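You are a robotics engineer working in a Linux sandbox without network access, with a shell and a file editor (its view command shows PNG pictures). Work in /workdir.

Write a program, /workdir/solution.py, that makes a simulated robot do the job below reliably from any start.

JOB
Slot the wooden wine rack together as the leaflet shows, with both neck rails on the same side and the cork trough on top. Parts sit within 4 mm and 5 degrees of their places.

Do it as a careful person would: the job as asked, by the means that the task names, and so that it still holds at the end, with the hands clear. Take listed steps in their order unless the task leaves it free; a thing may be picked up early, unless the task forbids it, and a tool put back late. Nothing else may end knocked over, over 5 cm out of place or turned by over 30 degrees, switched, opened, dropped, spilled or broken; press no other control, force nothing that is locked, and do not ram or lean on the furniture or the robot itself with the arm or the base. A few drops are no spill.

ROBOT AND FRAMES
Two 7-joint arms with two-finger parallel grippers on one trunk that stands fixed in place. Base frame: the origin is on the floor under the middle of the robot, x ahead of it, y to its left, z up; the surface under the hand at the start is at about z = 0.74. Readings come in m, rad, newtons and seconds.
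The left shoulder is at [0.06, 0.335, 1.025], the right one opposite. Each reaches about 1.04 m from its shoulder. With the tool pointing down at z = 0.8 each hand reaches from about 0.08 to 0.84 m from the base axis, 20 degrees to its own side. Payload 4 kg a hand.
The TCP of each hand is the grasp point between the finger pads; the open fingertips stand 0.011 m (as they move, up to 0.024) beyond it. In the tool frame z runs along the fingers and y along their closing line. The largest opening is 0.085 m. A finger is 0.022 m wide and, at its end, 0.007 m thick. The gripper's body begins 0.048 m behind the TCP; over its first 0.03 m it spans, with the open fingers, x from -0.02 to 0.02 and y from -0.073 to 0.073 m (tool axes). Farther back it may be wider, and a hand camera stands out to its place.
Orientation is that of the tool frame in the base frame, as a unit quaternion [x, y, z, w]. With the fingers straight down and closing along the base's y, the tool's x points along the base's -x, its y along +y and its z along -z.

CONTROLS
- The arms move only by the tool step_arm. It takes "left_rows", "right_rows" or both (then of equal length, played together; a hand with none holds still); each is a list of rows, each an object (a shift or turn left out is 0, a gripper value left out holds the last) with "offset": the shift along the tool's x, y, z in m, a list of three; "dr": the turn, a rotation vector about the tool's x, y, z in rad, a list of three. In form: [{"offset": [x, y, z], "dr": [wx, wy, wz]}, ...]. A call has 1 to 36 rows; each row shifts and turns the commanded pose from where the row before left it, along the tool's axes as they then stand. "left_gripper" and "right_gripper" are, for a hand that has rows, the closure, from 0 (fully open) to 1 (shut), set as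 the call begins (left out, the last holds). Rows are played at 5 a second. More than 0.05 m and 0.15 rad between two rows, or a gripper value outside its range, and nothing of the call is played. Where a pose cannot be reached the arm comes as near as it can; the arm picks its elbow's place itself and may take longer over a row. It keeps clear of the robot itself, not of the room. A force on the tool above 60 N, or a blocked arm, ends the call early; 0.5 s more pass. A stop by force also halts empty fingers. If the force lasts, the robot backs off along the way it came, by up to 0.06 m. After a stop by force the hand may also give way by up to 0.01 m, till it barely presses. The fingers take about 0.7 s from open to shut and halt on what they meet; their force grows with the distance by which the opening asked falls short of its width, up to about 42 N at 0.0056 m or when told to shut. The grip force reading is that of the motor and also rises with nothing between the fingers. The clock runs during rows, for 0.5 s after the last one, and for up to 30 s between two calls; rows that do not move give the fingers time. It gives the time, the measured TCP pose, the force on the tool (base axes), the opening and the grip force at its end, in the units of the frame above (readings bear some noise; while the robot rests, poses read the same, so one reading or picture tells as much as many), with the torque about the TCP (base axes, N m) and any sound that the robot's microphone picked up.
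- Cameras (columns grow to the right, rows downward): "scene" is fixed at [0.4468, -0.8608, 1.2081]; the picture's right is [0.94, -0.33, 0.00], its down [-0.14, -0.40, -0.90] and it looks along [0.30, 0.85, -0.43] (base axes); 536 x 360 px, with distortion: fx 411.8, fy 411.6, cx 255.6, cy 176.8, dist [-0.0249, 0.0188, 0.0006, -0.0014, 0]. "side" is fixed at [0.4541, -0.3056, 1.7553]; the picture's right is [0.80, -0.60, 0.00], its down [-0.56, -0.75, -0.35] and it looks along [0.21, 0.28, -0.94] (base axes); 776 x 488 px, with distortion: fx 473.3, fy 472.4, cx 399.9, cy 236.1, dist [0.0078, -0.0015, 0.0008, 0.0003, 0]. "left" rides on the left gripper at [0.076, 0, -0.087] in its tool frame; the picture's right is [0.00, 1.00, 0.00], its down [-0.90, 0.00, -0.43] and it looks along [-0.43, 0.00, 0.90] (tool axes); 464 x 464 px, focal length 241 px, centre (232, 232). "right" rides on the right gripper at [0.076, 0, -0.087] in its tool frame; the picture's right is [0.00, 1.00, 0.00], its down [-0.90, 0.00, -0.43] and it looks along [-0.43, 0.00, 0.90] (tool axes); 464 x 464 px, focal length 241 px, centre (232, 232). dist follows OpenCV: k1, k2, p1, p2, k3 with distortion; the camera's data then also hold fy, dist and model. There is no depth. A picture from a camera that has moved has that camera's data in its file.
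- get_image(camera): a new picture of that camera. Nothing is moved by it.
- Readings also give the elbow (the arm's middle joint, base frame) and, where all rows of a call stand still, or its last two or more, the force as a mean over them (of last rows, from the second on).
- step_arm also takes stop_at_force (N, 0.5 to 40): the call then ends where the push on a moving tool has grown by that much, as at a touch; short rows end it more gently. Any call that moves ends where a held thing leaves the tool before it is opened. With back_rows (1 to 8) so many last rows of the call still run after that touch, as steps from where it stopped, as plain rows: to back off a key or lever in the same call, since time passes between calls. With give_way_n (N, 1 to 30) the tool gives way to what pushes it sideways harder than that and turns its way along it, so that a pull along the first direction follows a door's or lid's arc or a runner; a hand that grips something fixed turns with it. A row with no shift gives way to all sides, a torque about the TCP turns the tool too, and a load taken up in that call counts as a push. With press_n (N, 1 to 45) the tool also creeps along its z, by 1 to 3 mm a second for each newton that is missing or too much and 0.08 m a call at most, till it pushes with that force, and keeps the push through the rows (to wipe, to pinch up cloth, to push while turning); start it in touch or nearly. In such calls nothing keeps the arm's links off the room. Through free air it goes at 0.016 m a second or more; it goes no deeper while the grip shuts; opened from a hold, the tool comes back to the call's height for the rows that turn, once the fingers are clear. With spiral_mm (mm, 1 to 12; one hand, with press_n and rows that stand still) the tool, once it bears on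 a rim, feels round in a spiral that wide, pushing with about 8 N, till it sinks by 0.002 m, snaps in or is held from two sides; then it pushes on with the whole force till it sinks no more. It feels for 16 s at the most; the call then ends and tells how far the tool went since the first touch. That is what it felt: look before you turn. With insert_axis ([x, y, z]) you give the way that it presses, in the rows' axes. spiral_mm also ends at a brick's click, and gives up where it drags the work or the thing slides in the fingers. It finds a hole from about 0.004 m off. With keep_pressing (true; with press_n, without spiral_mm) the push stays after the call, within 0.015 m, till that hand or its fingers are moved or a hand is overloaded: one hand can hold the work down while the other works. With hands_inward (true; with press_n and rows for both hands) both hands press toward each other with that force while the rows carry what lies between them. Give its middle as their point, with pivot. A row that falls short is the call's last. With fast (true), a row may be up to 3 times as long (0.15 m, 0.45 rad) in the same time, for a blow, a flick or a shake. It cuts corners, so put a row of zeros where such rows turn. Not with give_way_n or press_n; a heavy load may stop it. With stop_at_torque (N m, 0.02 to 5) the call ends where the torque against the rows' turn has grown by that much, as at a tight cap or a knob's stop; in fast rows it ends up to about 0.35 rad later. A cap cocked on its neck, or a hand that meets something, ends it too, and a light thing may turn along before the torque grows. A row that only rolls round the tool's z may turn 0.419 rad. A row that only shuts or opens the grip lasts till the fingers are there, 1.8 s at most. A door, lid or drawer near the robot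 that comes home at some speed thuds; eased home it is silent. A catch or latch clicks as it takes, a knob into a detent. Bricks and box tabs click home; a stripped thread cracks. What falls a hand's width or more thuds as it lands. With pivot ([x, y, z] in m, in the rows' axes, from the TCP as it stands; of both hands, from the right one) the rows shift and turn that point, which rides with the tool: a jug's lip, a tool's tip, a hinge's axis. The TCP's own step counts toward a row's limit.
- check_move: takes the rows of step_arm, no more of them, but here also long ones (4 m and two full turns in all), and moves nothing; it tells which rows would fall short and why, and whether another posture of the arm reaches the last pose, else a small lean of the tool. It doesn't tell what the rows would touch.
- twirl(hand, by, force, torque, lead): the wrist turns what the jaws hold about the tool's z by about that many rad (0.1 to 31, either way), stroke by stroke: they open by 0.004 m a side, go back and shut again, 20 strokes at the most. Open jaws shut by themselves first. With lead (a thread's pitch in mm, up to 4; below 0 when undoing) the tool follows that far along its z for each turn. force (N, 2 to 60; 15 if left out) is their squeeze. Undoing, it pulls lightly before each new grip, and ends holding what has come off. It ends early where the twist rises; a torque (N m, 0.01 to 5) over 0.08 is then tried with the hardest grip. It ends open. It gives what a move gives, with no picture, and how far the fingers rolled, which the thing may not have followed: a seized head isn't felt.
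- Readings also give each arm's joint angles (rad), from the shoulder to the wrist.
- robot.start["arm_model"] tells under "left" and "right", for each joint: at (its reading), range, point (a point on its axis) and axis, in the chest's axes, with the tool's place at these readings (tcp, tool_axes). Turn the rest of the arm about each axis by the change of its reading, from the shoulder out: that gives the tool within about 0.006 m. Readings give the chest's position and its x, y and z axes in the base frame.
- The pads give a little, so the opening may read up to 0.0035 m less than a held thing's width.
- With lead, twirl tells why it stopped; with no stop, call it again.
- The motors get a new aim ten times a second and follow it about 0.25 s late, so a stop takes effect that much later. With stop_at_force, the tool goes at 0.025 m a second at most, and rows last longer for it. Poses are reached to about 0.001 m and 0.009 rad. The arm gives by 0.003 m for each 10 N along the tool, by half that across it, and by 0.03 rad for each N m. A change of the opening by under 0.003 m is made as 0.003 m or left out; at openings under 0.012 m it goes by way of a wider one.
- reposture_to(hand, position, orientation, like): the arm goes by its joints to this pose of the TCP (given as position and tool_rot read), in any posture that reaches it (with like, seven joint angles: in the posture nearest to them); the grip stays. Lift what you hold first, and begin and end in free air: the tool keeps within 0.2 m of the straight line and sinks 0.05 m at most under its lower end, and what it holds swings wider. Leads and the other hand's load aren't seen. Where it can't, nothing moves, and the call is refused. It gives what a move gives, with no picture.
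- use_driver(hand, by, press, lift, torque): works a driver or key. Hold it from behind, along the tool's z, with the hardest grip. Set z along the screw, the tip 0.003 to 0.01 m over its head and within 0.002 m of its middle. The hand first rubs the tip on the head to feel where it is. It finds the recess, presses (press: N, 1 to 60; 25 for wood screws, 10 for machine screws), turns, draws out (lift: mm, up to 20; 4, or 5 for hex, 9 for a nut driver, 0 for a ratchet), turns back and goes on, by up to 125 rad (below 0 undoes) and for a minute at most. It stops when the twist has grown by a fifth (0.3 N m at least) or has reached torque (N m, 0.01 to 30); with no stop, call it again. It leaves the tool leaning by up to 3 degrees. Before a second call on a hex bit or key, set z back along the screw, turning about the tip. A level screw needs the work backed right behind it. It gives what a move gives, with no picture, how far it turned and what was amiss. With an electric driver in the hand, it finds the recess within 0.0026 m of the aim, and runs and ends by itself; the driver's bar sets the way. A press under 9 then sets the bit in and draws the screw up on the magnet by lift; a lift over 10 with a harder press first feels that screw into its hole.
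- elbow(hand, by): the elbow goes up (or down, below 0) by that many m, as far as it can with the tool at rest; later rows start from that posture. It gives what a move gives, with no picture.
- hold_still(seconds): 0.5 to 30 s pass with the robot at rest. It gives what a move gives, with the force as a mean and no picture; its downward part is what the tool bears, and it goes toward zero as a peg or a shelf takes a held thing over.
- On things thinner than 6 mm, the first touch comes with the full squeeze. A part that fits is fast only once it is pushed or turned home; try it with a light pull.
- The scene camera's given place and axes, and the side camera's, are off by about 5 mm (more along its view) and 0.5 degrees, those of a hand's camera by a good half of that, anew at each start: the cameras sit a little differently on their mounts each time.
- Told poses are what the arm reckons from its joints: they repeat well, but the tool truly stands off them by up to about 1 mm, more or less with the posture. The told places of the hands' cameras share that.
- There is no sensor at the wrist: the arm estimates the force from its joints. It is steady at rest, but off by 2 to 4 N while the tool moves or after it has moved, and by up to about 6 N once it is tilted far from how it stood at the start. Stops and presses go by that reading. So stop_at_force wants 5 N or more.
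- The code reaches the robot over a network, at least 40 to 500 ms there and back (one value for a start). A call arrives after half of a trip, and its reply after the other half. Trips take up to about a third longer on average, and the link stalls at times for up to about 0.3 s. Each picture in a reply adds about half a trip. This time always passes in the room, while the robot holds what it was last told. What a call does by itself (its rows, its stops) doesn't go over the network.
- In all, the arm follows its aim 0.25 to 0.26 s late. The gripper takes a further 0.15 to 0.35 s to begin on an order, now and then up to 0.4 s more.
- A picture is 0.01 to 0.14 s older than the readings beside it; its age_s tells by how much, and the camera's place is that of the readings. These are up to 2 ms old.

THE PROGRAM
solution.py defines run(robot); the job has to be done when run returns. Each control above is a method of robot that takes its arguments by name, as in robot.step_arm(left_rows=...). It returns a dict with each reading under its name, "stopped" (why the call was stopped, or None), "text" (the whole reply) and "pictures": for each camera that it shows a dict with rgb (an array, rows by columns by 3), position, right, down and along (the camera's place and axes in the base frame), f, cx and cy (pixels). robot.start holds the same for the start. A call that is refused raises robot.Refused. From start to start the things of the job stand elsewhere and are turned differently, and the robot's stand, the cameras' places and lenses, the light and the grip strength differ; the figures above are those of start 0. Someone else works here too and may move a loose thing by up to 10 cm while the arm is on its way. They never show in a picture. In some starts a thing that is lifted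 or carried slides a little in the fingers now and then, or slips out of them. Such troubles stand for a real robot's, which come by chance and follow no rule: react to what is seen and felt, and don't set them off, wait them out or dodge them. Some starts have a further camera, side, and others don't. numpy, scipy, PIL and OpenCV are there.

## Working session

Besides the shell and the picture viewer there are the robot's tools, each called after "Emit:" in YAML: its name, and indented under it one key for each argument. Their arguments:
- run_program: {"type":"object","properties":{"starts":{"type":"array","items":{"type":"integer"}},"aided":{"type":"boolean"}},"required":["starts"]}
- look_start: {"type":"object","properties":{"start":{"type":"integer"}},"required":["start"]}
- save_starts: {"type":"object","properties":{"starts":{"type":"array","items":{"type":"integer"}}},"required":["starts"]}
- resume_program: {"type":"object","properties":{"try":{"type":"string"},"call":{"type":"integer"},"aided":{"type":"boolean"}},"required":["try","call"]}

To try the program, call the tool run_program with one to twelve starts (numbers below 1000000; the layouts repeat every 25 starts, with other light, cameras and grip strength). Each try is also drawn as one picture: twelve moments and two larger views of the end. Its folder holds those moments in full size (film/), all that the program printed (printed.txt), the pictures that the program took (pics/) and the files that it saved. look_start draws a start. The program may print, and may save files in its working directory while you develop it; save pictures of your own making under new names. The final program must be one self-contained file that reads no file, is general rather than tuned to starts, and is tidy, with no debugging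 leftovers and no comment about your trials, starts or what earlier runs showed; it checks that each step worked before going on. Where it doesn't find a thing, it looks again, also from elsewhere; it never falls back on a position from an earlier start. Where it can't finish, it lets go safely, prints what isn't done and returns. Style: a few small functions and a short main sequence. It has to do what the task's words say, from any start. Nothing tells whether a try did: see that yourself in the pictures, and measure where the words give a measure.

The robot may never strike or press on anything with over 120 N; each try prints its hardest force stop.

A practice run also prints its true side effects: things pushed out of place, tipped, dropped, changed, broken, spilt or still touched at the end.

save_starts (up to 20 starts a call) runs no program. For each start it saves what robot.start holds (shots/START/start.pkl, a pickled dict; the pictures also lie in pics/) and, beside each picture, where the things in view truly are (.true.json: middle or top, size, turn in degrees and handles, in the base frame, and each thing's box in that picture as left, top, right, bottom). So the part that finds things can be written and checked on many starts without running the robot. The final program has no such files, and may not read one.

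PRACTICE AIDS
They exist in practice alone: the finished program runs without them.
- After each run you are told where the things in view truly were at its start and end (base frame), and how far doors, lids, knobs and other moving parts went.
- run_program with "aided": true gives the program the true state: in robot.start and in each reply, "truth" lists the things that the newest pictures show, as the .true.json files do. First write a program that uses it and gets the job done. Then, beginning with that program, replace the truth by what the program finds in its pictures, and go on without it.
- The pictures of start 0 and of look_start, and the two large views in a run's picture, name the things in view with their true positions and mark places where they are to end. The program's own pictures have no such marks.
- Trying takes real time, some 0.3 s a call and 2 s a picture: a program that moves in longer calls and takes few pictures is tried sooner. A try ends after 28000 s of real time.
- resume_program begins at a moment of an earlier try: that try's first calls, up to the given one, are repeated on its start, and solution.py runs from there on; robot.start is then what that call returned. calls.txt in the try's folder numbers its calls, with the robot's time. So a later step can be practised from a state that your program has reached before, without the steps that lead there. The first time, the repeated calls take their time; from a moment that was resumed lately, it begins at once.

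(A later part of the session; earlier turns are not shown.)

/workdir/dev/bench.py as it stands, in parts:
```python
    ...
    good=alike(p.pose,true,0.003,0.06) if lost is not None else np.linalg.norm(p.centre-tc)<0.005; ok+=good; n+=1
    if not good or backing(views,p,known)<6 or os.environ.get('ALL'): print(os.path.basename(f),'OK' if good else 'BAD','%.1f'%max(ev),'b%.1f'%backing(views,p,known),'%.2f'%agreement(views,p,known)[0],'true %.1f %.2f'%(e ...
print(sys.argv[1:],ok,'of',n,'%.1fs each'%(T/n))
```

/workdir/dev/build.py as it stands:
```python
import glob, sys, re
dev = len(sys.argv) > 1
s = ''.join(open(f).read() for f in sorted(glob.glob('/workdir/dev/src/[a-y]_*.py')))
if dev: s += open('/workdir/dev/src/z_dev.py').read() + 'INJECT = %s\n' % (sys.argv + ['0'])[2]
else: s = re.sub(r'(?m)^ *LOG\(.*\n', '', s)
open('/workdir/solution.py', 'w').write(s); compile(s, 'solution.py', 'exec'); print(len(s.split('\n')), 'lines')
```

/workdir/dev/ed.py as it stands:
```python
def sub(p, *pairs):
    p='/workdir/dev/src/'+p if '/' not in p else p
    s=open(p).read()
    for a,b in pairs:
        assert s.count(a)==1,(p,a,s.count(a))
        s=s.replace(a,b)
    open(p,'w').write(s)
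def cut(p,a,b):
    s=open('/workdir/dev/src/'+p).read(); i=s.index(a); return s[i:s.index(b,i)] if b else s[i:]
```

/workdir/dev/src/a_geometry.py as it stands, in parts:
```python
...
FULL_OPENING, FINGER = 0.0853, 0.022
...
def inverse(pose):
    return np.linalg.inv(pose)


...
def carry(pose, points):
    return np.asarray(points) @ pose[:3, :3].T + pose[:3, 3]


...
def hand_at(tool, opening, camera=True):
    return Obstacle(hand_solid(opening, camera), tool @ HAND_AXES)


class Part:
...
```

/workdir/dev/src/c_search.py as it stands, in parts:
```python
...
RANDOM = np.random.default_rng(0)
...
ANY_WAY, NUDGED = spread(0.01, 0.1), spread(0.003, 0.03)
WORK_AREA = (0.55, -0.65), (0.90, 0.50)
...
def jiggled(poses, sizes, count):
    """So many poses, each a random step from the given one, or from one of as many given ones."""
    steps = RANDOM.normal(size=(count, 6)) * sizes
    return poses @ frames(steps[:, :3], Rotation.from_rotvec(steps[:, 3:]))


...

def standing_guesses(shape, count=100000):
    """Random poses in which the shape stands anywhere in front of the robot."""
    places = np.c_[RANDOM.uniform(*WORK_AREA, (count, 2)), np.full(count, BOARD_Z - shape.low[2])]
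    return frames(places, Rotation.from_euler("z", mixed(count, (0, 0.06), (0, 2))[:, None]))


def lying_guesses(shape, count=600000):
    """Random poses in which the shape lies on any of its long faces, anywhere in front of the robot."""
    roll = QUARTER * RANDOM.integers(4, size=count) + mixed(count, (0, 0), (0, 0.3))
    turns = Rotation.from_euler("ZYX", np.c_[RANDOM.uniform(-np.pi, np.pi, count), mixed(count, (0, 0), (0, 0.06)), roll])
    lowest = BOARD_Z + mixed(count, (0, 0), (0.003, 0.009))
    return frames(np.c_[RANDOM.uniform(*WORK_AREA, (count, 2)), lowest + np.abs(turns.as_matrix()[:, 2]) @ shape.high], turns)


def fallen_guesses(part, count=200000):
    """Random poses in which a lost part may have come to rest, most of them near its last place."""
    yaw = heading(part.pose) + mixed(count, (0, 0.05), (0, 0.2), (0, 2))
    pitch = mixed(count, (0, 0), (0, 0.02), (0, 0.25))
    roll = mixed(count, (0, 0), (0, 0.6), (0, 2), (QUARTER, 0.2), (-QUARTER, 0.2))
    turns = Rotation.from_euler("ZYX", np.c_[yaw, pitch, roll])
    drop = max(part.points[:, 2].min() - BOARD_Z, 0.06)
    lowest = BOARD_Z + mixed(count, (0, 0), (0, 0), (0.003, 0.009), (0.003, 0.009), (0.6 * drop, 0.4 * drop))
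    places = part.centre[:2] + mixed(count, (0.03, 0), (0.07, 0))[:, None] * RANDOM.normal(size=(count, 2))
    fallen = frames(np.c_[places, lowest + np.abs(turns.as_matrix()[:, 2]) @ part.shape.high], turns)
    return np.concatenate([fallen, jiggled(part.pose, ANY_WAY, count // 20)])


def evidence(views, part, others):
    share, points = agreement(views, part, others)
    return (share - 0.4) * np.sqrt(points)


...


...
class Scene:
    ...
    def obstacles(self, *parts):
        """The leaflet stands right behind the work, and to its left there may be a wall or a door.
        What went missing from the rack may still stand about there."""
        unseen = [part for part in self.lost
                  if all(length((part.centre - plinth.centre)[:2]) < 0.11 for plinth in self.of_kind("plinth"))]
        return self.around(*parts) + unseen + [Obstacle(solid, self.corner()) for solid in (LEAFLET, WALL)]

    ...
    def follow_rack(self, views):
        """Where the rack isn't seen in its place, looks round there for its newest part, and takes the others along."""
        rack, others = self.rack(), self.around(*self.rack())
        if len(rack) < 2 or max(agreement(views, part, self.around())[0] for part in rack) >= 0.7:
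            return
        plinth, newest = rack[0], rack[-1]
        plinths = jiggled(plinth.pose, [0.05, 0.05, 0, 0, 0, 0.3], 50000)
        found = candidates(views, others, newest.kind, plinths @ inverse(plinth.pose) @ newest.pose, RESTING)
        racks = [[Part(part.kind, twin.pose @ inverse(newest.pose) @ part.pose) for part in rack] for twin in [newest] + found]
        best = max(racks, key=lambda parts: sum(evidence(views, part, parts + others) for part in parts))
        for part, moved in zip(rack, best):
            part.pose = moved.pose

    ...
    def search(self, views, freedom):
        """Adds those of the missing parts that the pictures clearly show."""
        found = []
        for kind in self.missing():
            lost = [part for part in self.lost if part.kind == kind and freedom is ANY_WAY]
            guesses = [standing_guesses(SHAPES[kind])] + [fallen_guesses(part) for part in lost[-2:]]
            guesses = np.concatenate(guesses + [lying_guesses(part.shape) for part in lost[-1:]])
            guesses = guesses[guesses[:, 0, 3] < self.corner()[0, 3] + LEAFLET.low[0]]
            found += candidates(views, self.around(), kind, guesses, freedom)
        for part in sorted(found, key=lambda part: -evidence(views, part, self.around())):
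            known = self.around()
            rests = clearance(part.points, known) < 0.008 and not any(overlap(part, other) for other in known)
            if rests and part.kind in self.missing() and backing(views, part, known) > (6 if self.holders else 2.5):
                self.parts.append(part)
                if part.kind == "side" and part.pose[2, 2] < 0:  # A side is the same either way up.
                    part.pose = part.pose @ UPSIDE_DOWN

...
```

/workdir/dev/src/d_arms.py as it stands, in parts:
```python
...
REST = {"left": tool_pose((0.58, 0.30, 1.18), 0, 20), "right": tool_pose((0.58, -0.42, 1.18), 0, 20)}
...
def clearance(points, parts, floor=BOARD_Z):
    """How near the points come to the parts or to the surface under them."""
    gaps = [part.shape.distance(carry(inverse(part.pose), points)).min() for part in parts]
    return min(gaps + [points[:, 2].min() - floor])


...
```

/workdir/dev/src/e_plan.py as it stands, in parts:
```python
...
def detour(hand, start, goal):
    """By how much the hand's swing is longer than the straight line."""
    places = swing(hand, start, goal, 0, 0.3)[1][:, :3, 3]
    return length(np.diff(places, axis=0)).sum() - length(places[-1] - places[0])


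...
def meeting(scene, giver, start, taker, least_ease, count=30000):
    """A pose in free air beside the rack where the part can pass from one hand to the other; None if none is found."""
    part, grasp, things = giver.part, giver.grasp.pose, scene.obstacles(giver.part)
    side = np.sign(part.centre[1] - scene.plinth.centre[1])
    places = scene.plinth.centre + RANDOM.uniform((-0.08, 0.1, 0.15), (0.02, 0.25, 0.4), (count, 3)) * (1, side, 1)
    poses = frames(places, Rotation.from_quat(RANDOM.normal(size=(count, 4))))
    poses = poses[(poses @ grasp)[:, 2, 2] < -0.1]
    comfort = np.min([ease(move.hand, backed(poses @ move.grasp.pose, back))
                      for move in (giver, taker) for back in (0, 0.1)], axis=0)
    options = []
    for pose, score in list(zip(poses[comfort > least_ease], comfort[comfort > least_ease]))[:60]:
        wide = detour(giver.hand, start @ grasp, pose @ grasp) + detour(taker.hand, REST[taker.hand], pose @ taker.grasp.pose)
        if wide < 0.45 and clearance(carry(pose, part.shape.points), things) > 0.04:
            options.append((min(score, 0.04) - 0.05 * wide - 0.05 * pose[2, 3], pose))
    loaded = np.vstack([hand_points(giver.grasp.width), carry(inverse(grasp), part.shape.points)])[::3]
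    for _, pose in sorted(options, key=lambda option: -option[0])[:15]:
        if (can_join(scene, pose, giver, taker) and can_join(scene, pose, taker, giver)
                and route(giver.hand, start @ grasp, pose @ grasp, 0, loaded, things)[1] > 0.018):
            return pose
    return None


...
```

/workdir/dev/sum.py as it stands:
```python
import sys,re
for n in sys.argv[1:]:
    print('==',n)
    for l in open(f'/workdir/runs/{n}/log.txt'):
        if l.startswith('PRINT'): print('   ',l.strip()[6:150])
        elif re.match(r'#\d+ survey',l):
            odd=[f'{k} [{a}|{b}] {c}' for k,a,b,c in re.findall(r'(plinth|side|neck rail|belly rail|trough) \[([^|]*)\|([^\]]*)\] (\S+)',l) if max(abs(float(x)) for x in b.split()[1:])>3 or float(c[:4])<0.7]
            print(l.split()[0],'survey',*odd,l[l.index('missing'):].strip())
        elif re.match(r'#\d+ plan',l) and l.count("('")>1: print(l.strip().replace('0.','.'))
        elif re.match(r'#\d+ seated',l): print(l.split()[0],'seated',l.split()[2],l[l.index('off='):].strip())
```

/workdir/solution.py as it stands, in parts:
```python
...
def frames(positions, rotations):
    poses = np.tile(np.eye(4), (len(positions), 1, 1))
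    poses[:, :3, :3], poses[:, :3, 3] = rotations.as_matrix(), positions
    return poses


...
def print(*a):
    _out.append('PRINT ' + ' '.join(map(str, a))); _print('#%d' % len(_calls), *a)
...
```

```bash
cd /workdir; python3 - <<'E'
exec(open('/workdir/dev/ed.py').read())
sub('c_search.py',
('''def borne_out(views, part, others):
    """Whether the part is clearly seen without any one of the pictures; in a single one, stray lines may pass for it."""
    return all(evidence([view for view in views if view is not skipped], part, others) > 6 for skipped in views)
''','''def backing(views, part, others):
    """The evidence for the part without its best picture, for in a single one stray lines may pass for it."""
    return min(evidence([view for view in views if view is not skipped], part, others) for skipped in views)
'''),
('borne_out(views, part, known):','backing(views, part, known) > (6 if self.holders else 2.5):'))
s=open('/workdir/dev/bench.py').read()
s=s.replace("not borne_out(views,p,known)","backing(views,p,known)<6").replace("borne_out(views,p,known)","'b%.1f'%backing(views,p,known)")
open('/workdir/dev/bench.py','w').write(s)
E
python3 dev/build.py dev; python3 - <<'E' 
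s=open('/workdir/solution.py').read(); print(s[-20:])
E
(python3 dev/bench.py 'tr_0[01][0-9]_*7' > /tmp/b1.txt 2>&1 &); python3 dev/bench.py 'tr_012*' > /tmp/b2.txt; python3 dev/bench.py 'tr_010_start10' >> /tmp/b2.txt; cut -c1-100 /tmp/b1.txt /tmp/b2.txt; python3 dev/sum.py 023_start215 | cut -c1-200; python3 dev/sum.py 021_start210 | grep -n "no clear" ; grep -B4 -A14 "no clear way" runs/021_start210/log.txt | cut -c1-150
```

```text
1496 lines
JECT = 0
INJECT = 0

tr_005_start7.pkl OK 9.1 b4.4 0.76 true 9.1 0.76 [679.6 -516.6 761.3 | yaw -0.18 pitch 0.45 roll 0.1
tr_009_start7.pkl OK 8.4 b5.8 0.99 true 8.6 0.74 [679.5 -511.2 761.9 | yaw 0.07 pitch -0.18 roll 175
['tr_0[01][0-9]_*7'] 3 of 3 11.9s each
tr_012_0.pkl OK 8.5 b5.8 0.98 true 11.8 0.83 [678.8 -511.3 761.6 | yaw 0.21 pitch -0.62 roll 177.93]
tr_012_1.pkl BAD 8.8 b4.7 0.74 true 9.2 0.76 [681.2 -512.4 770.2 | yaw 0.49 pitch -1.21 roll -1.46] 
tr_012_3.pkl OK 10.8 b5.4 0.67 true 10.2 0.66 [680.0 -516.6 756.6 | yaw -0.19 pitch 0.24 roll -17.16
['tr_012*'] 4 of 5 12.7s each
tr_010_start10.pkl OK 6.8 b4.6 0.66 true 8.4 0.73 [677.9 -525.6 763.8 | yaw -1.68 pitch 2.37 roll -2
['tr_010_start10'] 1 of 1 11.2s each
== 023_start215
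#30 survey side [589.4 16.5 850.7|60.0 0.2 -0.2] 0.61(1309) missing=['trough']
#45 survey trough [604.6 -366.2 767.7|143.0 -0.1 160.1] 0.88(1174) missing=[]
#67 survey side [589.4 16.6 850.2|59.9 0.2 -0.1] 0.66(345) trough [605.1 -365.9 768.6|143.0 0.1 159.4] 0.84(1440) missing=[]
#67 plan moves=[('right', [-.083, .0, -.015, .546, .0, -3.094]), ('left', [.093, -.0, .011, -.0, -2.094, -.0]), ('right', [-.003, .0, .019, 2.996, -.0, .945])]
#137 seated trough off=[0.4, 0.4, 0.4, -5.2, 0.9, -0.4]
    The rack is together.
12:    Setback: the left hand has no clear way
  276 t638 repo r n0 [552.0 -411.7 1228.7|31.0 -25.2 -177.5] F[0.6, 3.1, 0.6] o23.7 g0 e[0.16, -0.38, 1.43] j[-0.4, 1.6, 0.9]
  277 t640 repo r n0 [580.3 -419.9 1255.3|-0.3 -20.0 -179.8] F[0.9, 2.7, 1.1] o23.7 g0 e[0.19, -0.36, 1.42] j[-0.1, 1.6, 0.2]
  278 t642 step r n3 [579.5 -420.5 1180.1|-0.3 -20.0 -179.8] F[0.3, 1.4, 0.6] o23.7 g0 e[0.17, -0.36, 1.43] j[-0.1, 1.4, 0.2]
#278 route up=0.0 down=0.0 nearest=0.0
PRINT Setback: the left hand has no clear way
#278 route up=0.0 down=0.24 nearest=0.0
  279 t657 step l n36 [622.3 -201.2 1044.8|-144.4 -42.2 -134.6] F[-0.9, -1.1, -1.3] o12.0 g36 e[0.35, 0.21, 1.3] j[-1.0, 1.0, 2.3]
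  280 t662 step l n36 [624.8 -199.5 959.5|-144.9 -42.0 -133.7] F[-0.8, 2.9, -2.6] o12.0 g36 e[0.38, 0.22, 1.27] j[-1.1, 0.8, 2.5]stopped in row 24 (le
  281 t663 step l n1 [622.4 -202.2 959.9|-144.9 -42.2 -134.2] F[-2.0, -0.7, -0.3] o23.7 g0 e[0.38, 0.22, 1.27] j[-1.1, 0.8, 2.5]
  282 t665 step l n5 [620.5 -142.4 996.3|-144.9 -42.2 -134.2] F[-2.5, -0.3, -0.9] o23.7 g0 e[0.37, 0.26, 1.3] j[-1.1, 0.9, 2.5]
#282 route up=0.0 down=0.0 nearest=0.037
  283 t668 repo l n0 [613.7 -57.4 1035.5|-109.1 -45.8 -163.5] F[-1.2, 0.2, -0.8] o23.7 g0 e[0.32, 0.26, 1.35] j[-0.9, 1.1, 1.9]
  284 t670 repo l n0 [609.6 45.8 1071.7|-71.4 -34.4 176.2] F[-1.2, -0.9, -0.9] o23.7 g0 e[0.27, 0.29, 1.39] j[-0.6, 1.2, 1.2]
  285 t673 repo l n0 [603.0 167.8 1116.3|-37.3 -22.0 174.2] F[-0.8, -2.5, -0.9] o23.7 g0 e[0.22, 0.31, 1.41] j[-0.3, 1.3, 0.6]
  286 t676 repo l n0 [579.7 301.1 1180.5|0.0 -20.0 179.8] F[-4.3, -3.0, -0.1] o23.7 g0 e[0.16, 0.33, 1.43] j[0.0, 1.3, -0.1]
  287 t677 step l n1 [580.3 299.7 1180.0|0.0 -20.0 179.8] F[-2.1, -2.0, 0.4] o85.2 g0 e[0.16, 0.33, 1.43] j[0.0, 1.3, -0.1]
#288 route up=0.0 down=0.0 nearest=0.068
  289 t681 repo r n0 [615.7 -340.6 1085.6|-29.6 -10.5 -178.5] F[-0.3, -0.3, 2.2] o23.7 g0 e[0.25, -0.33, 1.4] j[0.1, 1.4, -0.5]
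  290 t684 repo r n0 [626.3 -251.4 991.6|-57.8 -11.9 176.2] F[0.1, 1.5, 0.6] o23.7 g0 e[0.31, -0.27, 1.36] j[0.2, 1.4, -1.3]
```

```bash
cd /workdir; python3 - <<'E'
exec(open('/workdir/dev/ed.py').read())
sub('e_plan.py',
('''    part, grasp, things = giver.part, giver.grasp.pose, scene.obstacles(giver.part)
''','''    part, grasp = giver.part, giver.grasp.pose
    things = scene.obstacles(part) + [hand_at(REST[taker.hand], FULL_OPENING)]
    things_after = things + [hand_at(REST[giver.hand], FULL_OPENING)]
'''),
('''        wide = detour(giver.hand, start @ grasp, pose @ grasp) + detour(taker.hand, REST[taker.hand], pose @ taker.grasp.pose)
        if wide < 0.45 and clearance(carry(pose, part.shape.points), things) > 0.04:
''','''        wide = (detour(giver.hand, start @ grasp, pose @ grasp)
                + detour(taker.hand, REST[taker.hand], pose @ taker.grasp.pose))
        if wide < 0.45 and clearance(carry(pose, part.shape.points), things_after) > 0.04:
'''))
sub('c_search.py',
('''        racks = [[Part(part.kind, twin.pose @ inverse(newest.pose) @ part.pose) for part in rack] for twin in [newest] + found]
''','''        shoves = [twin.pose @ inverse(newest.pose) for twin in [newest] + found]
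        racks = [[Part(part.kind, shove @ part.pose) for part in rack] for shove in shoves]
'''))
E
awk 'length>125 && !/^ *LOG\(/ {print FILENAME":"FNR": "length}' dev/src/[a-f]_*.py
(python3 dev/kinfall.py 011_start7:1 011_start7:3 013_start18:4 013_start20:1 013_start20:7 021_start210:2 021_start210:3 021_start210:4 020_start208:2 020_start211:3 > /tmp/k1.txt 2>&1 &) ; (python3 dev/kinfall.py 015_start48:1 017_start122:3 017_start122:5 017_start122:8 017_start119:3 013_start18:1 > /tmp/k2.txt 2>&1 &); sleep 560; cat /tmp/k1.txt /tmp/k2.txt | sed 's/j=.*rep=[0-9]*//' | cut -c1-170
```

```text
dev/src/c_search.py:116: 126
011_start7:1 ['belly rail'] [] relay ['l', 'r', 'l'] 43s The rack is together.
   calls 231 near=0.013 stretch=0.016  arms=0.01 x=0.762 68s
011_start7:3 ['belly rail', 'neck rail'] [] relay ['l', 'r', 'l'] 16s relay ['l', 'r', 'l'] 29s The rack is together.
   calls 204 near=0.013 stretch=0.013  arms=-0.015 x=0.764 56s
013_start18:4 ['side', 'side'] [] relay ['r', 'l', 'r'] 15s relay ['r', 'l', 'r'] 51s The rack is together.
   calls 193 near=0.02 stretch=0.026  arms=-0.004 x=0.762 64s
013_start20:1 ['neck rail'] [] relay ['l', 'r', 'l'] 43s The rack is together.
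   calls 249 near=0.018 stretch=0.028  arms=-0.015 x=0.751 80s
013_start20:7 ['side', 'side'] [] relay ['r', 'l', 'r'] 9s The rack is together.
   calls 138 near=0.018 stretch=0.016  arms=0.015 x=0.748 38s
021_start210:2 ['side', 'side'] [] relay ['r', 'l', 'r'] 50s The rack is together.
   calls 196 near=0.018 stretch=0.004  arms=-0.004 x=0.765 96s
021_start210:3 ['side', 'side'] [] relay ['r', 'l', 'r'] 7s The rack is together.
   calls 194 near=0.015 stretch=0.018  arms=0.01 x=0.762 48s
021_start210:4 ['side'] [] relay ['r', 'l', 'r'] 17s The rack is together.
   calls 191 near=0.014 stretch=0.017  arms=0.003 x=0.763 58s
020_start208:2 ['belly rail'] [] relay ['l', 'r', 'l'] 10s The rack is together.
   calls 150 near=0.014 stretch=0.007  arms=0.01 x=0.766 38s
015_start48:1 ['neck rail'] [] relay ['l', 'r', 'l'] 63s The rack is together.
   calls 251 near=0.013 stretch=0.008  arms=0.002 x=0.765 100s
017_start122:3 ['belly rail', 'side', 'trough', 'belly rail'] [] relay ['r', 'l', 'r'] 7s relay ['l', 'r', 'l'] 34s The rack is together.
   calls 227 near=0.018 stretch=0.012  arms=-0.015 x=0.782 57s
017_start122:5 ['belly rail', 'trough', 'belly rail', 'side'] [] Setback: a belly rail was in the way
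relay ['r', 'l'] 17s Setback: a side was in the way
relay ['l', 'r', 'l'] 51s The rack is together.
   calls 297 near=0.018 stretch=0.012  arms=-0.015 x=0.809 80s
017_start122:8 ['belly rail', 'trough', 'side'] [] relay ['r', 'l'] 9s Setback: a side was in the way
relay ['l', 'r', 'l'] 43s The rack is together.
   calls 275 near=0.019 stretch=0.022  arms=0.015 x=0.809 66s
017_start119:3 ['side', 'trough'] [] relay ['r', 'l', 'r'] 13s relay ['r', 'l', 'r'] 30s The rack is together.
   calls 154 near=0.006 stretch=0.002  arms=-0.019 x=0.735 41s
```

```bash
cd /workdir; pkill -f kinfall; tail -n 2 /tmp/k1.txt /tmp/k2.txt | cut -c1-110; python3 - <<'E'
exec(open('/workdir/dev/ed.py').read())
sub('c_search.py',
('''    return frames(np.c_[RANDOM.uniform(*WORK_AREA, (count, 2)), lowest + np.abs(turns.as_matrix()[:, 2]) @ shape.high], turns)
''','''    return lying(shape, RANDOM.uniform(*WORK_AREA, (count, 2)), lowest, turns)
'''),
('''    fallen = frames(np.c_[places, lowest + np.abs(turns.as_matrix()[:, 2]) @ part.shape.high], turns)
    return np.concatenate([fallen, jiggled(part.pose, ANY_WAY, count // 20)])
''','''    return np.concatenate([lying(part.shape, places, lowest, turns), jiggled(part.pose, ANY_WAY, count // 20)])
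'''),
('''def standing_guesses(''','''def lying(shape, places, lowest, turns):
    """Poses of the shape over these places, so turned, with its lowest corner at these heights."""
    return frames(np.c_[places, lowest + np.abs(turns.as_matrix()[:, 2]) @ shape.high], turns)


def standing_guesses('''))
E
python3 dev/build.py; python3 dev/bench.py 'up_022_30'; grep -n -i "LOG\|inject\|open(\|pickle\|truth\|trial\|debug\|TODO\|start [0-9]\|run [0-9]" solution.py; grep -n "#" solution.py; awk 'length>125' solution.py | wc -l; tail -22 solution.py; rm -rf dev/src_run024; cp -r dev/src dev/src_run024; cp solution.py dev/solution_run024.py
```

```text
==> /tmp/k1.txt <==
020_start211:3 ['trough', 'belly rail'] [] relay ['l', 'r', 'l'] 10s The rack is together.
   calls 154 near=0.019 stretch=0.023 j=[1.16, 1.15, 0.0, 2.05, 1.31, 1.76, 2.35] ey=0.336 rep=90 arms=0.01 x=

==> /tmp/k2.txt <==
013_start18:1 ['neck rail'] [] relay ['l', 'r', 'l'] 249s The rack is together.
   calls 241 near=0.013 stretch=0.017 j=[1.23, 1.1, 0.0, 1.98, 1.34, 1.66, 2.42] ey=0.349 rep=118 arms=0.006 x
1435 lines
['up_022_30'] 1 of 1 33.6s each
346:    view.mount.pose, grey = np.eye(4), np.mean([np.log(view.image.mean(2)) for view in views], axis=0)
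445:    smooth = cv2.GaussianBlur(np.log(view.image) / 16, (0, 0), 0.7)
27:# ------------------------------------------------------------------ frames
98:# ------------------------------------------------------------------ shapes
276:# ------------------------------------------------------------------ fitting edges in pictures
433:# ------------------------------------------------------------------ searching for parts
592:    if found:  # Edges may have been taken for their neighbours.
602:# ------------------------------------------------------------------ what is known of the work
691:                if part.kind == "side" and part.pose[2, 2] < 0:  # A side is the same either way up.
705:        for seat in self.seats():  # A part may be aslant in its notches for as long as another one leans on it.
718:# ------------------------------------------------------------------ the arms
866:# ------------------------------------------------------------------ keeping clear
920:# ------------------------------------------------------------------ planning
1175:# ------------------------------------------------------------------ the job
1186:    # -------- moving and looking
1262:    # -------- handling
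1381:        if kind == "trough" and not scene.setbacks:  # It stood half hidden behind the sides.
0


def run(robot):
    job = Job(robot)
    for _ in range(20):
        try:
            job.let_go()
            job.survey()
            job.set_plinth()
            for kind, place in STEPS:
                if not job.scene.seated(kind, place):
                    job.add(kind, place)
            break
        except (Setback, robot.Refused) as setback:
            print("Setback:", setback)
            job.scene.setbacks += 1
            if job.scene.setbacks > 6:
                break
    with suppress(robot.Refused):
        job.let_go()
    left = [kind for kind, place in STEPS if not job.scene.seated(kind, place)]
    print("Not in place: " + ", ".join(left) if left else "The rack is together.")
```

Emit:
run_program:
  starts: [314,315,324,305,310,307,318,320,301,312]

```text
start 314: the program ran to its end; ended at 738 s after 310 calls; force stops 0; side effects: none; picture: runs/024_start314/film.png
truly, at the start (base frame, m): rack plinth middle [0.789, -0.037, 0.766], turned 103.0 degrees; neck rail middle [0.73, 0.147, 0.779], turned 0.0 degrees; belly rail middle [0.73, 0.267, 0.779], turned 0.0 degrees; rack side middle [0.73, -0.198, 0.805], turned 0.0 degrees; rack side middle [0.73, -0.246, 0.805], turned 0.0 degrees; neck rail middle [0.73, 0.207, 0.779], turned 0.0 degrees; belly rail middle [0.73, 0.327, 0.779], turned 0.0 degrees; rack side middle [0.73, -0.294, 0.805], turned 0.0 degrees; rack side middle [0.73, -0.342, 0.805], turned 0.0 degrees; cork trough middle [0.735, -0.44, 0.758], turned 179.0 degrees; door lever middle [0.389, 0.622, 1.021], turned to -0.0 degrees (shut 0.0, open 40.0); blue work board middle [0.74,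 -0.028, 0.752], turned -90.0 degrees
truly, at the end (base frame, m): rack plinth middle [0.7, -0.026, 0.766], turned 150.0 degrees; neck rail middle [0.743, 0.048, 0.789], turned -30.0 degrees; belly rail middle [0.658, -0.099, 0.789], turned -30.0 degrees; rack side middle [0.787, -0.075, 0.851], turned 60.0 degrees; rack side middle [0.613, 0.025, 0.851], turned 60.0 degrees; neck rail middle [0.742, 0.048, 0.913], turned -30.0 degrees; belly rail middle [0.658, -0.099, 0.913], turned -30.0 degrees; rack side middle [0.787, -0.075, 0.975], turned 60.0 degrees; rack side middle [0.614, 0.024, 0.975], turned 60.0 degrees; cork trough middle [0.701, -0.025, 1.035], turned 150.0 degrees; door lever middle [0.389, 0.622, 1.021], turned to -0.0 degrees (shut 0.0, open 40.0)
truly, parts that move: door lever turns from 0 (shut) to 40 (open) degrees: -0 at the start, -0 to -0 on the way, -0 at the end
The rack is together.

start 315: the program ran to its end; ended at 693 s after 317 calls; force stops 0; side effects: none; picture: runs/024_start315/film.png
truly, at the start (base frame, m): rack plinth middle [0.745, -0.004, 0.766], turned 82.0 degrees; neck rail middle [0.686, 0.138, 0.779], turned -3.0 degrees; belly rail middle [0.693, 0.258, 0.779], turned -3.0 degrees; rack side middle [0.668, -0.206, 0.805], turned -3.0 degrees; rack side middle [0.666, -0.254, 0.805], turned -3.0 degrees; neck rail middle [0.69, 0.198, 0.779], turned -3.0 degrees; belly rail middle [0.696, 0.318, 0.779], turned -3.0 degrees; rack side middle [0.663, -0.302, 0.805], turned -3.0 degrees; rack side middle [0.661, -0.35, 0.805], turned -3.0 degrees; cork trough middle [0.658, -0.407, 0.761], turned -3.0 degrees; blue work board middle [0.687, -0.037, 0.752], turned -93.0 degrees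; door lever middle [0.339, 0.622, 1.021], turned to -0.0 degrees (shut 0.0, open 40.0)
truly, at the end (base frame, m): rack plinth middle [0.675, -0.035, 0.766], turned -30.0 degrees; neck rail middle [0.717, 0.039, 0.789], turned -30.0 degrees; belly rail middle [0.631, -0.108, 0.789], turned -30.0 degrees; rack side middle [0.761, -0.085, 0.851], turned 60.0 degrees; rack side middle [0.588, 0.016, 0.851], turned 59.0 degrees; neck rail middle [0.717, 0.039, 0.913], turned -30.0 degrees; belly rail middle [0.631, -0.107, 0.913], turned -30.0 degrees; rack side middle [0.761, -0.084, 0.975], turned 60.0 degrees; rack side middle [0.589, 0.017, 0.975], turned 60.0 degrees; cork trough middle [0.675, -0.034, 1.035], turned -31.0 degrees; door lever middle [0.339, 0.622, 1.021], turned to -0.0 degrees (shut 0.0, open 40.0)
truly, parts that move: door lever turns from 0 (shut) to 40 (open) degrees: -0 at the start, -0 to -0 on the way, -0 at the end
The rack is together.

start 324: the program ran to its end; ended at 599 s after 313 calls; force stops 0; side effects: none; picture: runs/024_start324/film.png
truly, at the start (base frame, m): rack plinth middle [0.759, -0.028, 0.766], turned -93.0 degrees; neck rail middle [0.738, 0.148, 0.779], turned -3.0 degrees; belly rail middle [0.745, 0.268, 0.779], turned -3.0 degrees; rack side middle [0.721, -0.196, 0.805], turned -3.0 degrees; rack side middle [0.718, -0.244, 0.805], turned -3.0 degrees; neck rail middle [0.742, 0.208, 0.779], turned -3.0 degrees; belly rail middle [0.748, 0.328, 0.779], turned -3.0 degrees; rack side middle [0.716, -0.292, 0.805], turned -3.0 degrees; rack side middle [0.713, -0.34, 0.805], turned -3.0 degrees; cork trough middle [0.668, -0.426, 0.761], turned -169.0 degrees; blue work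 board middle [0.739, -0.027, 0.752], turned -93.0 degrees
truly, at the end (base frame, m): rack plinth middle [0.699, -0.025, 0.766], turned -30.0 degrees; neck rail middle [0.742, 0.049, 0.789], turned -30.0 degrees; belly rail middle [0.656, -0.098, 0.789], turned -30.0 degrees; rack side middle [0.785, -0.075, 0.851], turned 60.0 degrees; rack side middle [0.613, 0.026, 0.851], turned 60.0 degrees; neck rail middle [0.741, 0.049, 0.913], turned -30.0 degrees; belly rail middle [0.656, -0.098, 0.913], turned -30.0 degrees; rack side middle [0.785, -0.074, 0.975], turned 60.0 degrees; rack side middle [0.612, 0.025, 0.975], turned 60.0 degrees; cork trough middle [0.698, -0.024, 1.035], turned 150.0 degrees; door lever middle [0.389, 0.622, 1.021], turned to -0.0 degrees (shut 0.0, open 40.0)
truly, parts that move: door lever turns from 0 (shut) to 40 (open) degrees: -0 at the start, -0 to -0 on the way, -0 at the end
The rack is together.

start 305: the program ran to its end; ended at 653 s after 312 calls; force stops 0; side effects: none; picture: runs/024_start305/film.png
truly, at the start (base frame, m): rack plinth middle [0.746, -0.066, 0.766], turned 89.0 degrees; neck rail middle [0.687, 0.1, 0.779], turned -1.0 degrees; belly rail middle [0.689, 0.22, 0.779], turned -1.0 degrees; rack side middle [0.682, -0.245, 0.805], turned -1.0 degrees; rack side middle [0.682, -0.293, 0.805], turned -1.0 degrees; neck rail middle [0.688, 0.16, 0.779], turned -1.0 degrees; belly rail middle [0.689, 0.28, 0.779], turned -1.0 degrees; rack side middle [0.681, -0.341, 0.805], turned -1.0 degrees; rack side middle [0.68, -0.389, 0.805], turned -1.0 degrees; cork trough middle [0.68, -0.446, 0.761], turned -1.0 degrees; blue work board middle [0.695, -0.075, 0.752],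 turned -91.0 degrees
truly, at the end (base frame, m): rack plinth middle [0.679, -0.073, 0.766], turned 150.0 degrees; neck rail middle [0.721, 0.001, 0.789], turned -30.0 degrees; belly rail middle [0.636, -0.147, 0.789], turned -30.0 degrees; rack side middle [0.766, -0.123, 0.851], turned 60.0 degrees; rack side middle [0.593, -0.023, 0.851], turned 60.0 degrees; neck rail middle [0.722, 0.001, 0.913], turned -30.0 degrees; belly rail middle [0.637, -0.147, 0.913], turned -30.0 degrees; rack side middle [0.766, -0.123, 0.975], turned 60.0 degrees; rack side middle [0.593, -0.023, 0.975], turned 60.0 degrees; cork trough middle [0.68, -0.073, 1.035], turned -30.0 degrees; door lever middle [0.339, 0.572, 1.021], turned to -0.0 degrees (shut 0.0, open 40.0)
truly, parts that move: door lever turns from 0 (shut) to 40 (open) degrees: -0 at the start, -0 to -0 on the way, -0 at the end
The rack is together.

start 310: the program ran to its end; ended at 633 s after 315 calls; force stops 0; side effects: none; picture: runs/024_start310/film.png
truly, at the start (base frame, m): rack plinth middle [0.71, -0.152, 0.766], turned -90.0 degrees; neck rail middle [0.682, 0.023, 0.779], turned 0.0 degrees; belly rail middle [0.682, 0.143, 0.779], turned 0.0 degrees; rack side middle [0.679, -0.322, 0.805], turned 0.0 degrees; rack side middle [0.679, -0.37, 0.805], turned 0.0 degrees; neck rail middle [0.682, 0.083, 0.779], turned 0.0 degrees; belly rail middle [0.683, 0.203, 0.779], turned 0.0 degrees; rack side middle [0.679, -0.418, 0.805], turned 0.0 degrees; rack side middle [0.678, -0.466, 0.805], turned 0.0 degrees; cork trough middle [0.678, -0.523, 0.761], turned 0.0 degrees; blue work board middle [0.69, -0.152, 0.752], turned -90.0 degrees; door lever middle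 [0.339, 0.522, 1.021], turned to -0.0 degrees (shut 0.0, open 40.0)
truly, at the end (base frame, m): rack plinth middle [0.677, -0.151, 0.766], turned -30.0 degrees; neck rail middle [0.719, -0.078, 0.789], turned -30.0 degrees; belly rail middle [0.634, -0.225, 0.789], turned -30.0 degrees; rack side middle [0.764, -0.201, 0.851], turned 60.0 degrees; rack side middle [0.59, -0.101, 0.851], turned 60.0 degrees; neck rail middle [0.719, -0.077, 0.913], turned -30.0 degrees; belly rail middle [0.635, -0.225, 0.913], turned -30.0 degrees; rack side middle [0.764, -0.2, 0.975], turned 60.0 degrees; rack side middle [0.591, -0.101, 0.975], turned 60.0 degrees; cork trough middle [0.677, -0.15, 1.035], turned -30.0 degrees; door lever middle [0.339, 0.522, 1.021], turned to -0.0 degrees (shut 0.0, open 40.0)
truly, parts that move: door lever turns from 0 (shut) to 40 (open) degrees: -0 at the start, -0 to -0 on the way, -0 at the end
The rack is together.

start 307: the program ran to its end; ended at 685 s after 351 calls; force stops 0; side effects: none; picture: runs/024_start307/film.png
truly, at the start (base frame, m): rack plinth middle [0.708, -0.145, 0.766], turned -90.0 degrees; neck rail middle [0.678, 0.03, 0.779], turned 0.0 degrees; belly rail middle [0.678, 0.15, 0.779], turned 0.0 degrees; rack side middle [0.679, -0.315, 0.805], turned 0.0 degrees; rack side middle [0.679, -0.363, 0.805], turned 0.0 degrees; neck rail middle [0.678, 0.09, 0.779], turned 0.0 degrees; belly rail middle [0.678, 0.21, 0.779], turned 0.0 degrees; rack side middle [0.679, -0.411, 0.805], turned 0.0 degrees; rack side middle [0.679, -0.459, 0.805], turned 0.0 degrees; cork trough middle [0.679, -0.516, 0.761], turned 0.0 degrees; blue work board middle [0.688, -0.145, 0.752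], turned -90.0 degrees
truly, at the end (base frame, m): rack plinth middle [0.674, -0.144, 0.766], turned -30.0 degrees; neck rail middle [0.716, -0.07, 0.789], turned -30.0 degrees; belly rail middle [0.632, -0.218, 0.789], turned -30.0 degrees; rack side middle [0.76, -0.194, 0.851], turned 60.0 degrees; rack side middle [0.588, -0.094, 0.851], turned 60.0 degrees; neck rail middle [0.717, -0.07, 0.913], turned -30.0 degrees; belly rail middle [0.632, -0.217, 0.913], turned -30.0 degrees; rack side middle [0.761, -0.194, 0.975], turned 60.0 degrees; rack side middle [0.588, -0.093, 0.975], turned 60.0 degrees; cork trough middle [0.675, -0.143, 1.035], turned -30.0 degrees; door lever middle [0.339, 0.522, 1.021], turned to -0.0 degrees (shut 0.0, open 40.0)
truly, parts that move: door lever turns from 0 (shut) to 40 (open) degrees: -0 at the start, -0 to -0 on the way, -0 at the end
Setback: the fingers didn't get hold of the plinth
The rack is together.

start 318: the program ran to its end; ended at 650 s after 313 calls; force stops 0; side effects: none; picture: runs/024_start318/film.png
truly, at the start (base frame, m): rack plinth middle [0.717, -0.078, 0.766], turned -90.0 degrees; neck rail middle [0.686, 0.096, 0.779], turned 0.0 degrees; belly rail middle [0.685, 0.216, 0.779], turned 0.0 degrees; rack side middle [0.688, -0.249, 0.805], turned 0.0 degrees; rack side middle [0.688, -0.297, 0.805], turned 0.0 degrees; neck rail middle [0.686, 0.156, 0.779], turned 0.0 degrees; belly rail middle [0.685, 0.276, 0.779], turned 0.0 degrees; rack side middle [0.688, -0.345, 0.805], turned 0.0 degrees; rack side middle [0.688, -0.393, 0.805], turned 0.0 degrees; cork trough middle [0.688, -0.45, 0.761], turned 0.0 degrees; door lever middle [0.339, 0.572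, 1.021], turned to -0.0 degrees (shut 0.0, open 40.0)
truly, at the end (base frame, m): rack plinth middle [0.681, -0.077, 0.766], turned -30.0 degrees; neck rail middle [0.724, -0.004, 0.789], turned -30.0 degrees; belly rail middle [0.639, -0.151, 0.789], turned -30.0 degrees; rack side middle [0.768, -0.128, 0.851], turned 60.0 degrees; rack side middle [0.595, -0.027, 0.851], turned 60.0 degrees; neck rail middle [0.725, -0.004, 0.913], turned -30.0 degrees; belly rail middle [0.639, -0.151, 0.913], turned -30.0 degrees; rack side middle [0.769, -0.127, 0.975], turned 60.0 degrees; rack side middle [0.596, -0.027, 0.975], turned 60.0 degrees; cork trough middle [0.683, -0.077, 1.035], turned -30.0 degrees; door lever middle [0.339, 0.572, 1.021], turned to -0.0 degrees (shut 0.0, open 40.0)
truly, parts that move: door lever turns from 0 (shut) to 40 (open) degrees: -0 at the start, -0 to -0 on the way, -0 at the end
The rack is together.

start 320: the program ran to its end; ended at 632 s after 315 calls; force stops 0; side effects: none; picture: runs/024_start320/film.png
truly, at the start (base frame, m): rack plinth middle [0.738, -0.071, 0.766], turned -94.0 degrees; neck rail middle [0.674, 0.133, 0.779], turned -2.0 degrees; belly rail middle [0.678, 0.253, 0.779], turned -2.0 degrees; rack side middle [0.66, -0.211, 0.805], turned -2.0 degrees; rack side middle [0.658, -0.259, 0.805], turned -2.0 degrees; neck rail middle [0.676, 0.193, 0.779], turned -2.0 degrees; belly rail middle [0.681, 0.313, 0.779], turned -2.0 degrees; rack side middle [0.656, -0.307, 0.805], turned -2.0 degrees; rack side middle [0.654, -0.355, 0.805], turned -2.0 degrees; cork trough middle [0.652, -0.412, 0.761], turned -2.0 degrees; blue work board middle [0.677, -0.042, 0.752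], turned -92.0 degrees
truly, at the end (base frame, m): rack plinth middle [0.662, -0.04, 0.766], turned -30.0 degrees; neck rail middle [0.705, 0.033, 0.789], turned -30.0 degrees; belly rail middle [0.619, -0.113, 0.789], turned -30.0 degrees; rack side middle [0.749, -0.091, 0.851], turned 60.0 degrees; rack side middle [0.576, 0.011, 0.851], turned 60.0 degrees; neck rail middle [0.706, 0.033, 0.913], turned -31.0 degrees; belly rail middle [0.619, -0.113, 0.913], turned -31.0 degrees; rack side middle [0.749, -0.091, 0.975], turned 59.0 degrees; rack side middle [0.577, 0.011, 0.975], turned 59.0 degrees; cork trough middle [0.663, -0.04, 1.035], turned -31.0 degrees; door lever middle [0.339, 0.622, 1.021], turned to -0.0 degrees (shut 0.0, open 40.0)
truly, parts that move: door lever turns from 0 (shut) to 40 (open) degrees: -0 at the start, -0 to -0 on the way, -0 at the end
The rack is together.

start 301: the program ran to its end; ended at 657 s after 344 calls; force stops 0; side effects: none; picture: runs/024_start301/film.png
truly, at the start (base frame, m): rack plinth middle [0.757, -0.006, 0.766], turned -89.0 degrees; neck rail middle [0.723, 0.168, 0.779], turned 1.0 degrees; belly rail middle [0.721, 0.288, 0.779], turned 1.0 degrees; rack side middle [0.73, -0.177, 0.805], turned 1.0 degrees; rack side middle [0.731, -0.225, 0.805], turned 1.0 degrees; neck rail middle [0.722, 0.228, 0.779], turned 1.0 degrees; belly rail middle [0.72, 0.348, 0.779], turned 1.0 degrees; rack side middle [0.732, -0.273, 0.805], turned 1.0 degrees; rack side middle [0.733, -0.321, 0.805], turned 1.0 degrees; cork trough middle [0.72, -0.402, 0.761], turned -174.0 degrees; door lever middle [0.389, 0.622, 1.021], turned to -0.0 degrees (shut 0.0, open 40.0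); blue work board middle [0.737, -0.006, 0.752], turned -89.0 degrees
truly, at the end (base frame, m): rack plinth middle [0.696, -0.006, 0.766], turned -30.0 degrees; neck rail middle [0.739, 0.067, 0.789], turned -30.0 degrees; belly rail middle [0.654, -0.08, 0.789], turned -30.0 degrees; rack side middle [0.783, -0.057, 0.851], turned 60.0 degrees; rack side middle [0.61, 0.044, 0.851], turned 60.0 degrees; neck rail middle [0.739, 0.067, 0.913], turned -30.0 degrees; belly rail middle [0.653, -0.079, 0.913], turned -30.0 degrees; rack side middle [0.782, -0.056, 0.975], turned 60.0 degrees; rack side middle [0.61, 0.045, 0.975], turned 60.0 degrees; cork trough middle [0.696, -0.005, 1.035], turned 150.0 degrees; door lever middle [0.389, 0.622, 1.021], turned to -0.0 degrees (shut 0.0, open 40.0)
truly, parts that move: door lever turns from 0 (shut) to 40 (open) degrees: -0 at the start, -0 to -0 on the way, -0 at the end
Setback: the right hand didn't get there (stopped in row 5 (right hand): the held thing left the tool; the commanded pose is now the measured one)
The rack is together.

start 312: the program ran to its end; ended at 625 s after 310 calls; force stops 0; side effects: none; picture: runs/024_start312/film.png
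truly, at the start (base frame, m): rack plinth middle [0.723, -0.011, 0.766], turned -90.0 degrees; neck rail middle [0.694, 0.164, 0.779], turned 0.0 degrees; belly rail middle [0.695, 0.284, 0.779], turned 0.0 degrees; rack side middle [0.692, -0.181, 0.805], turned 0.0 degrees; rack side middle [0.692, -0.229, 0.805], turned 0.0 degrees; neck rail middle [0.695, 0.224, 0.779], turned 0.0 degrees; belly rail middle [0.695, 0.344, 0.779], turned 0.0 degrees; rack side middle [0.691, -0.277, 0.805], turned 0.0 degrees; rack side middle [0.691, -0.325, 0.805], turned 0.0 degrees; cork trough middle [0.721, -0.417, 0.76], turned 171.0 degrees; door lever middle [0.339, 0.622, 1.021], turned to -0.0 degrees (shut 0.0, open 40.0)
truly, at the end (base frame, m): rack plinth middle [0.679, -0.01, 0.766], turned -30.0 degrees; neck rail middle [0.722, 0.064, 0.789], turned -30.0 degrees; belly rail middle [0.638, -0.083, 0.789], turned -30.0 degrees; rack side middle [0.767, -0.059, 0.851], turned 60.0 degrees; rack side middle [0.593, 0.04, 0.851], turned 60.0 degrees; neck rail middle [0.722, 0.064, 0.913], turned -30.0 degrees; belly rail middle [0.638, -0.083, 0.913], turned -30.0 degrees; rack side middle [0.767, -0.059, 0.975], turned 60.0 degrees; rack side middle [0.594, 0.041, 0.975], turned 60.0 degrees; cork trough middle [0.681, -0.009, 1.035], turned 150.0 degrees; door lever middle [0.339, 0.622, 1.021], turned to -0.0 degrees (shut 0.0, open 40.0)
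truly, parts that move: door lever turns from 0 (shut) to 40 (open) degrees: -0 at the start, -0 to -0 on the way, -0 at the end
The rack is together.
```

```bash
cd /workdir && cmp solution.py dev/solution_run024.py && echo same && wc -l solution.py && ls runs | tail -15 && ls runs/024_start301 && grep -nE "open\(|pickle|np\.load|imread|truth|imwrite" solution.py; for d in runs/024_*; do echo == $d; head -c 1200 $d/printed.txt; done
```

```text
same
1434 solution.py
021_start218
021_start220
021_start224
022_start215
023_start215
024_start301
024_start305
024_start307
024_start310
024_start312
024_start314
024_start315
024_start318
024_start320
024_start324
calls.txt
film
film.png
pics
printed.txt
solution.py
== runs/024_start301
Setback: the right hand didn't get there (stopped in row 5 (right hand): the held thing left the tool; the commanded pose is now the measured one)
The rack is together.
== runs/024_start305
The rack is together.
== runs/024_start307
Setback: the fingers didn't get hold of the plinth
The rack is together.
== runs/024_start310
The rack is together.
== runs/024_start312
The rack is together.
== runs/024_start314
The rack is together.
== runs/024_start315
The rack is together.
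== runs/024_start318
The rack is together.
== runs/024_start320
The rack is together.
== runs/024_start324
The rack is together.
```

View /workdir/runs/024_start301/film.png

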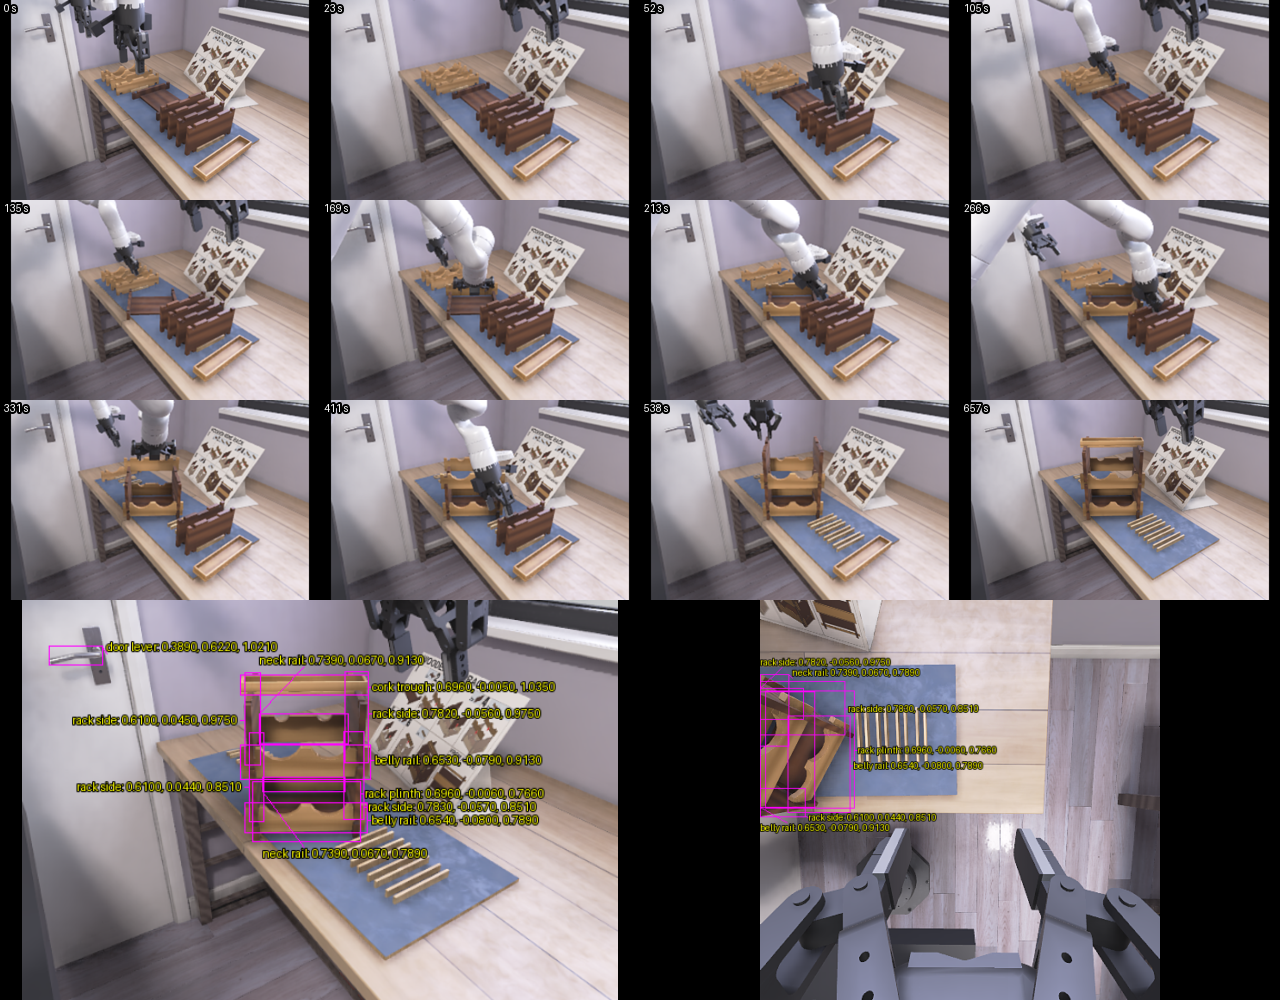

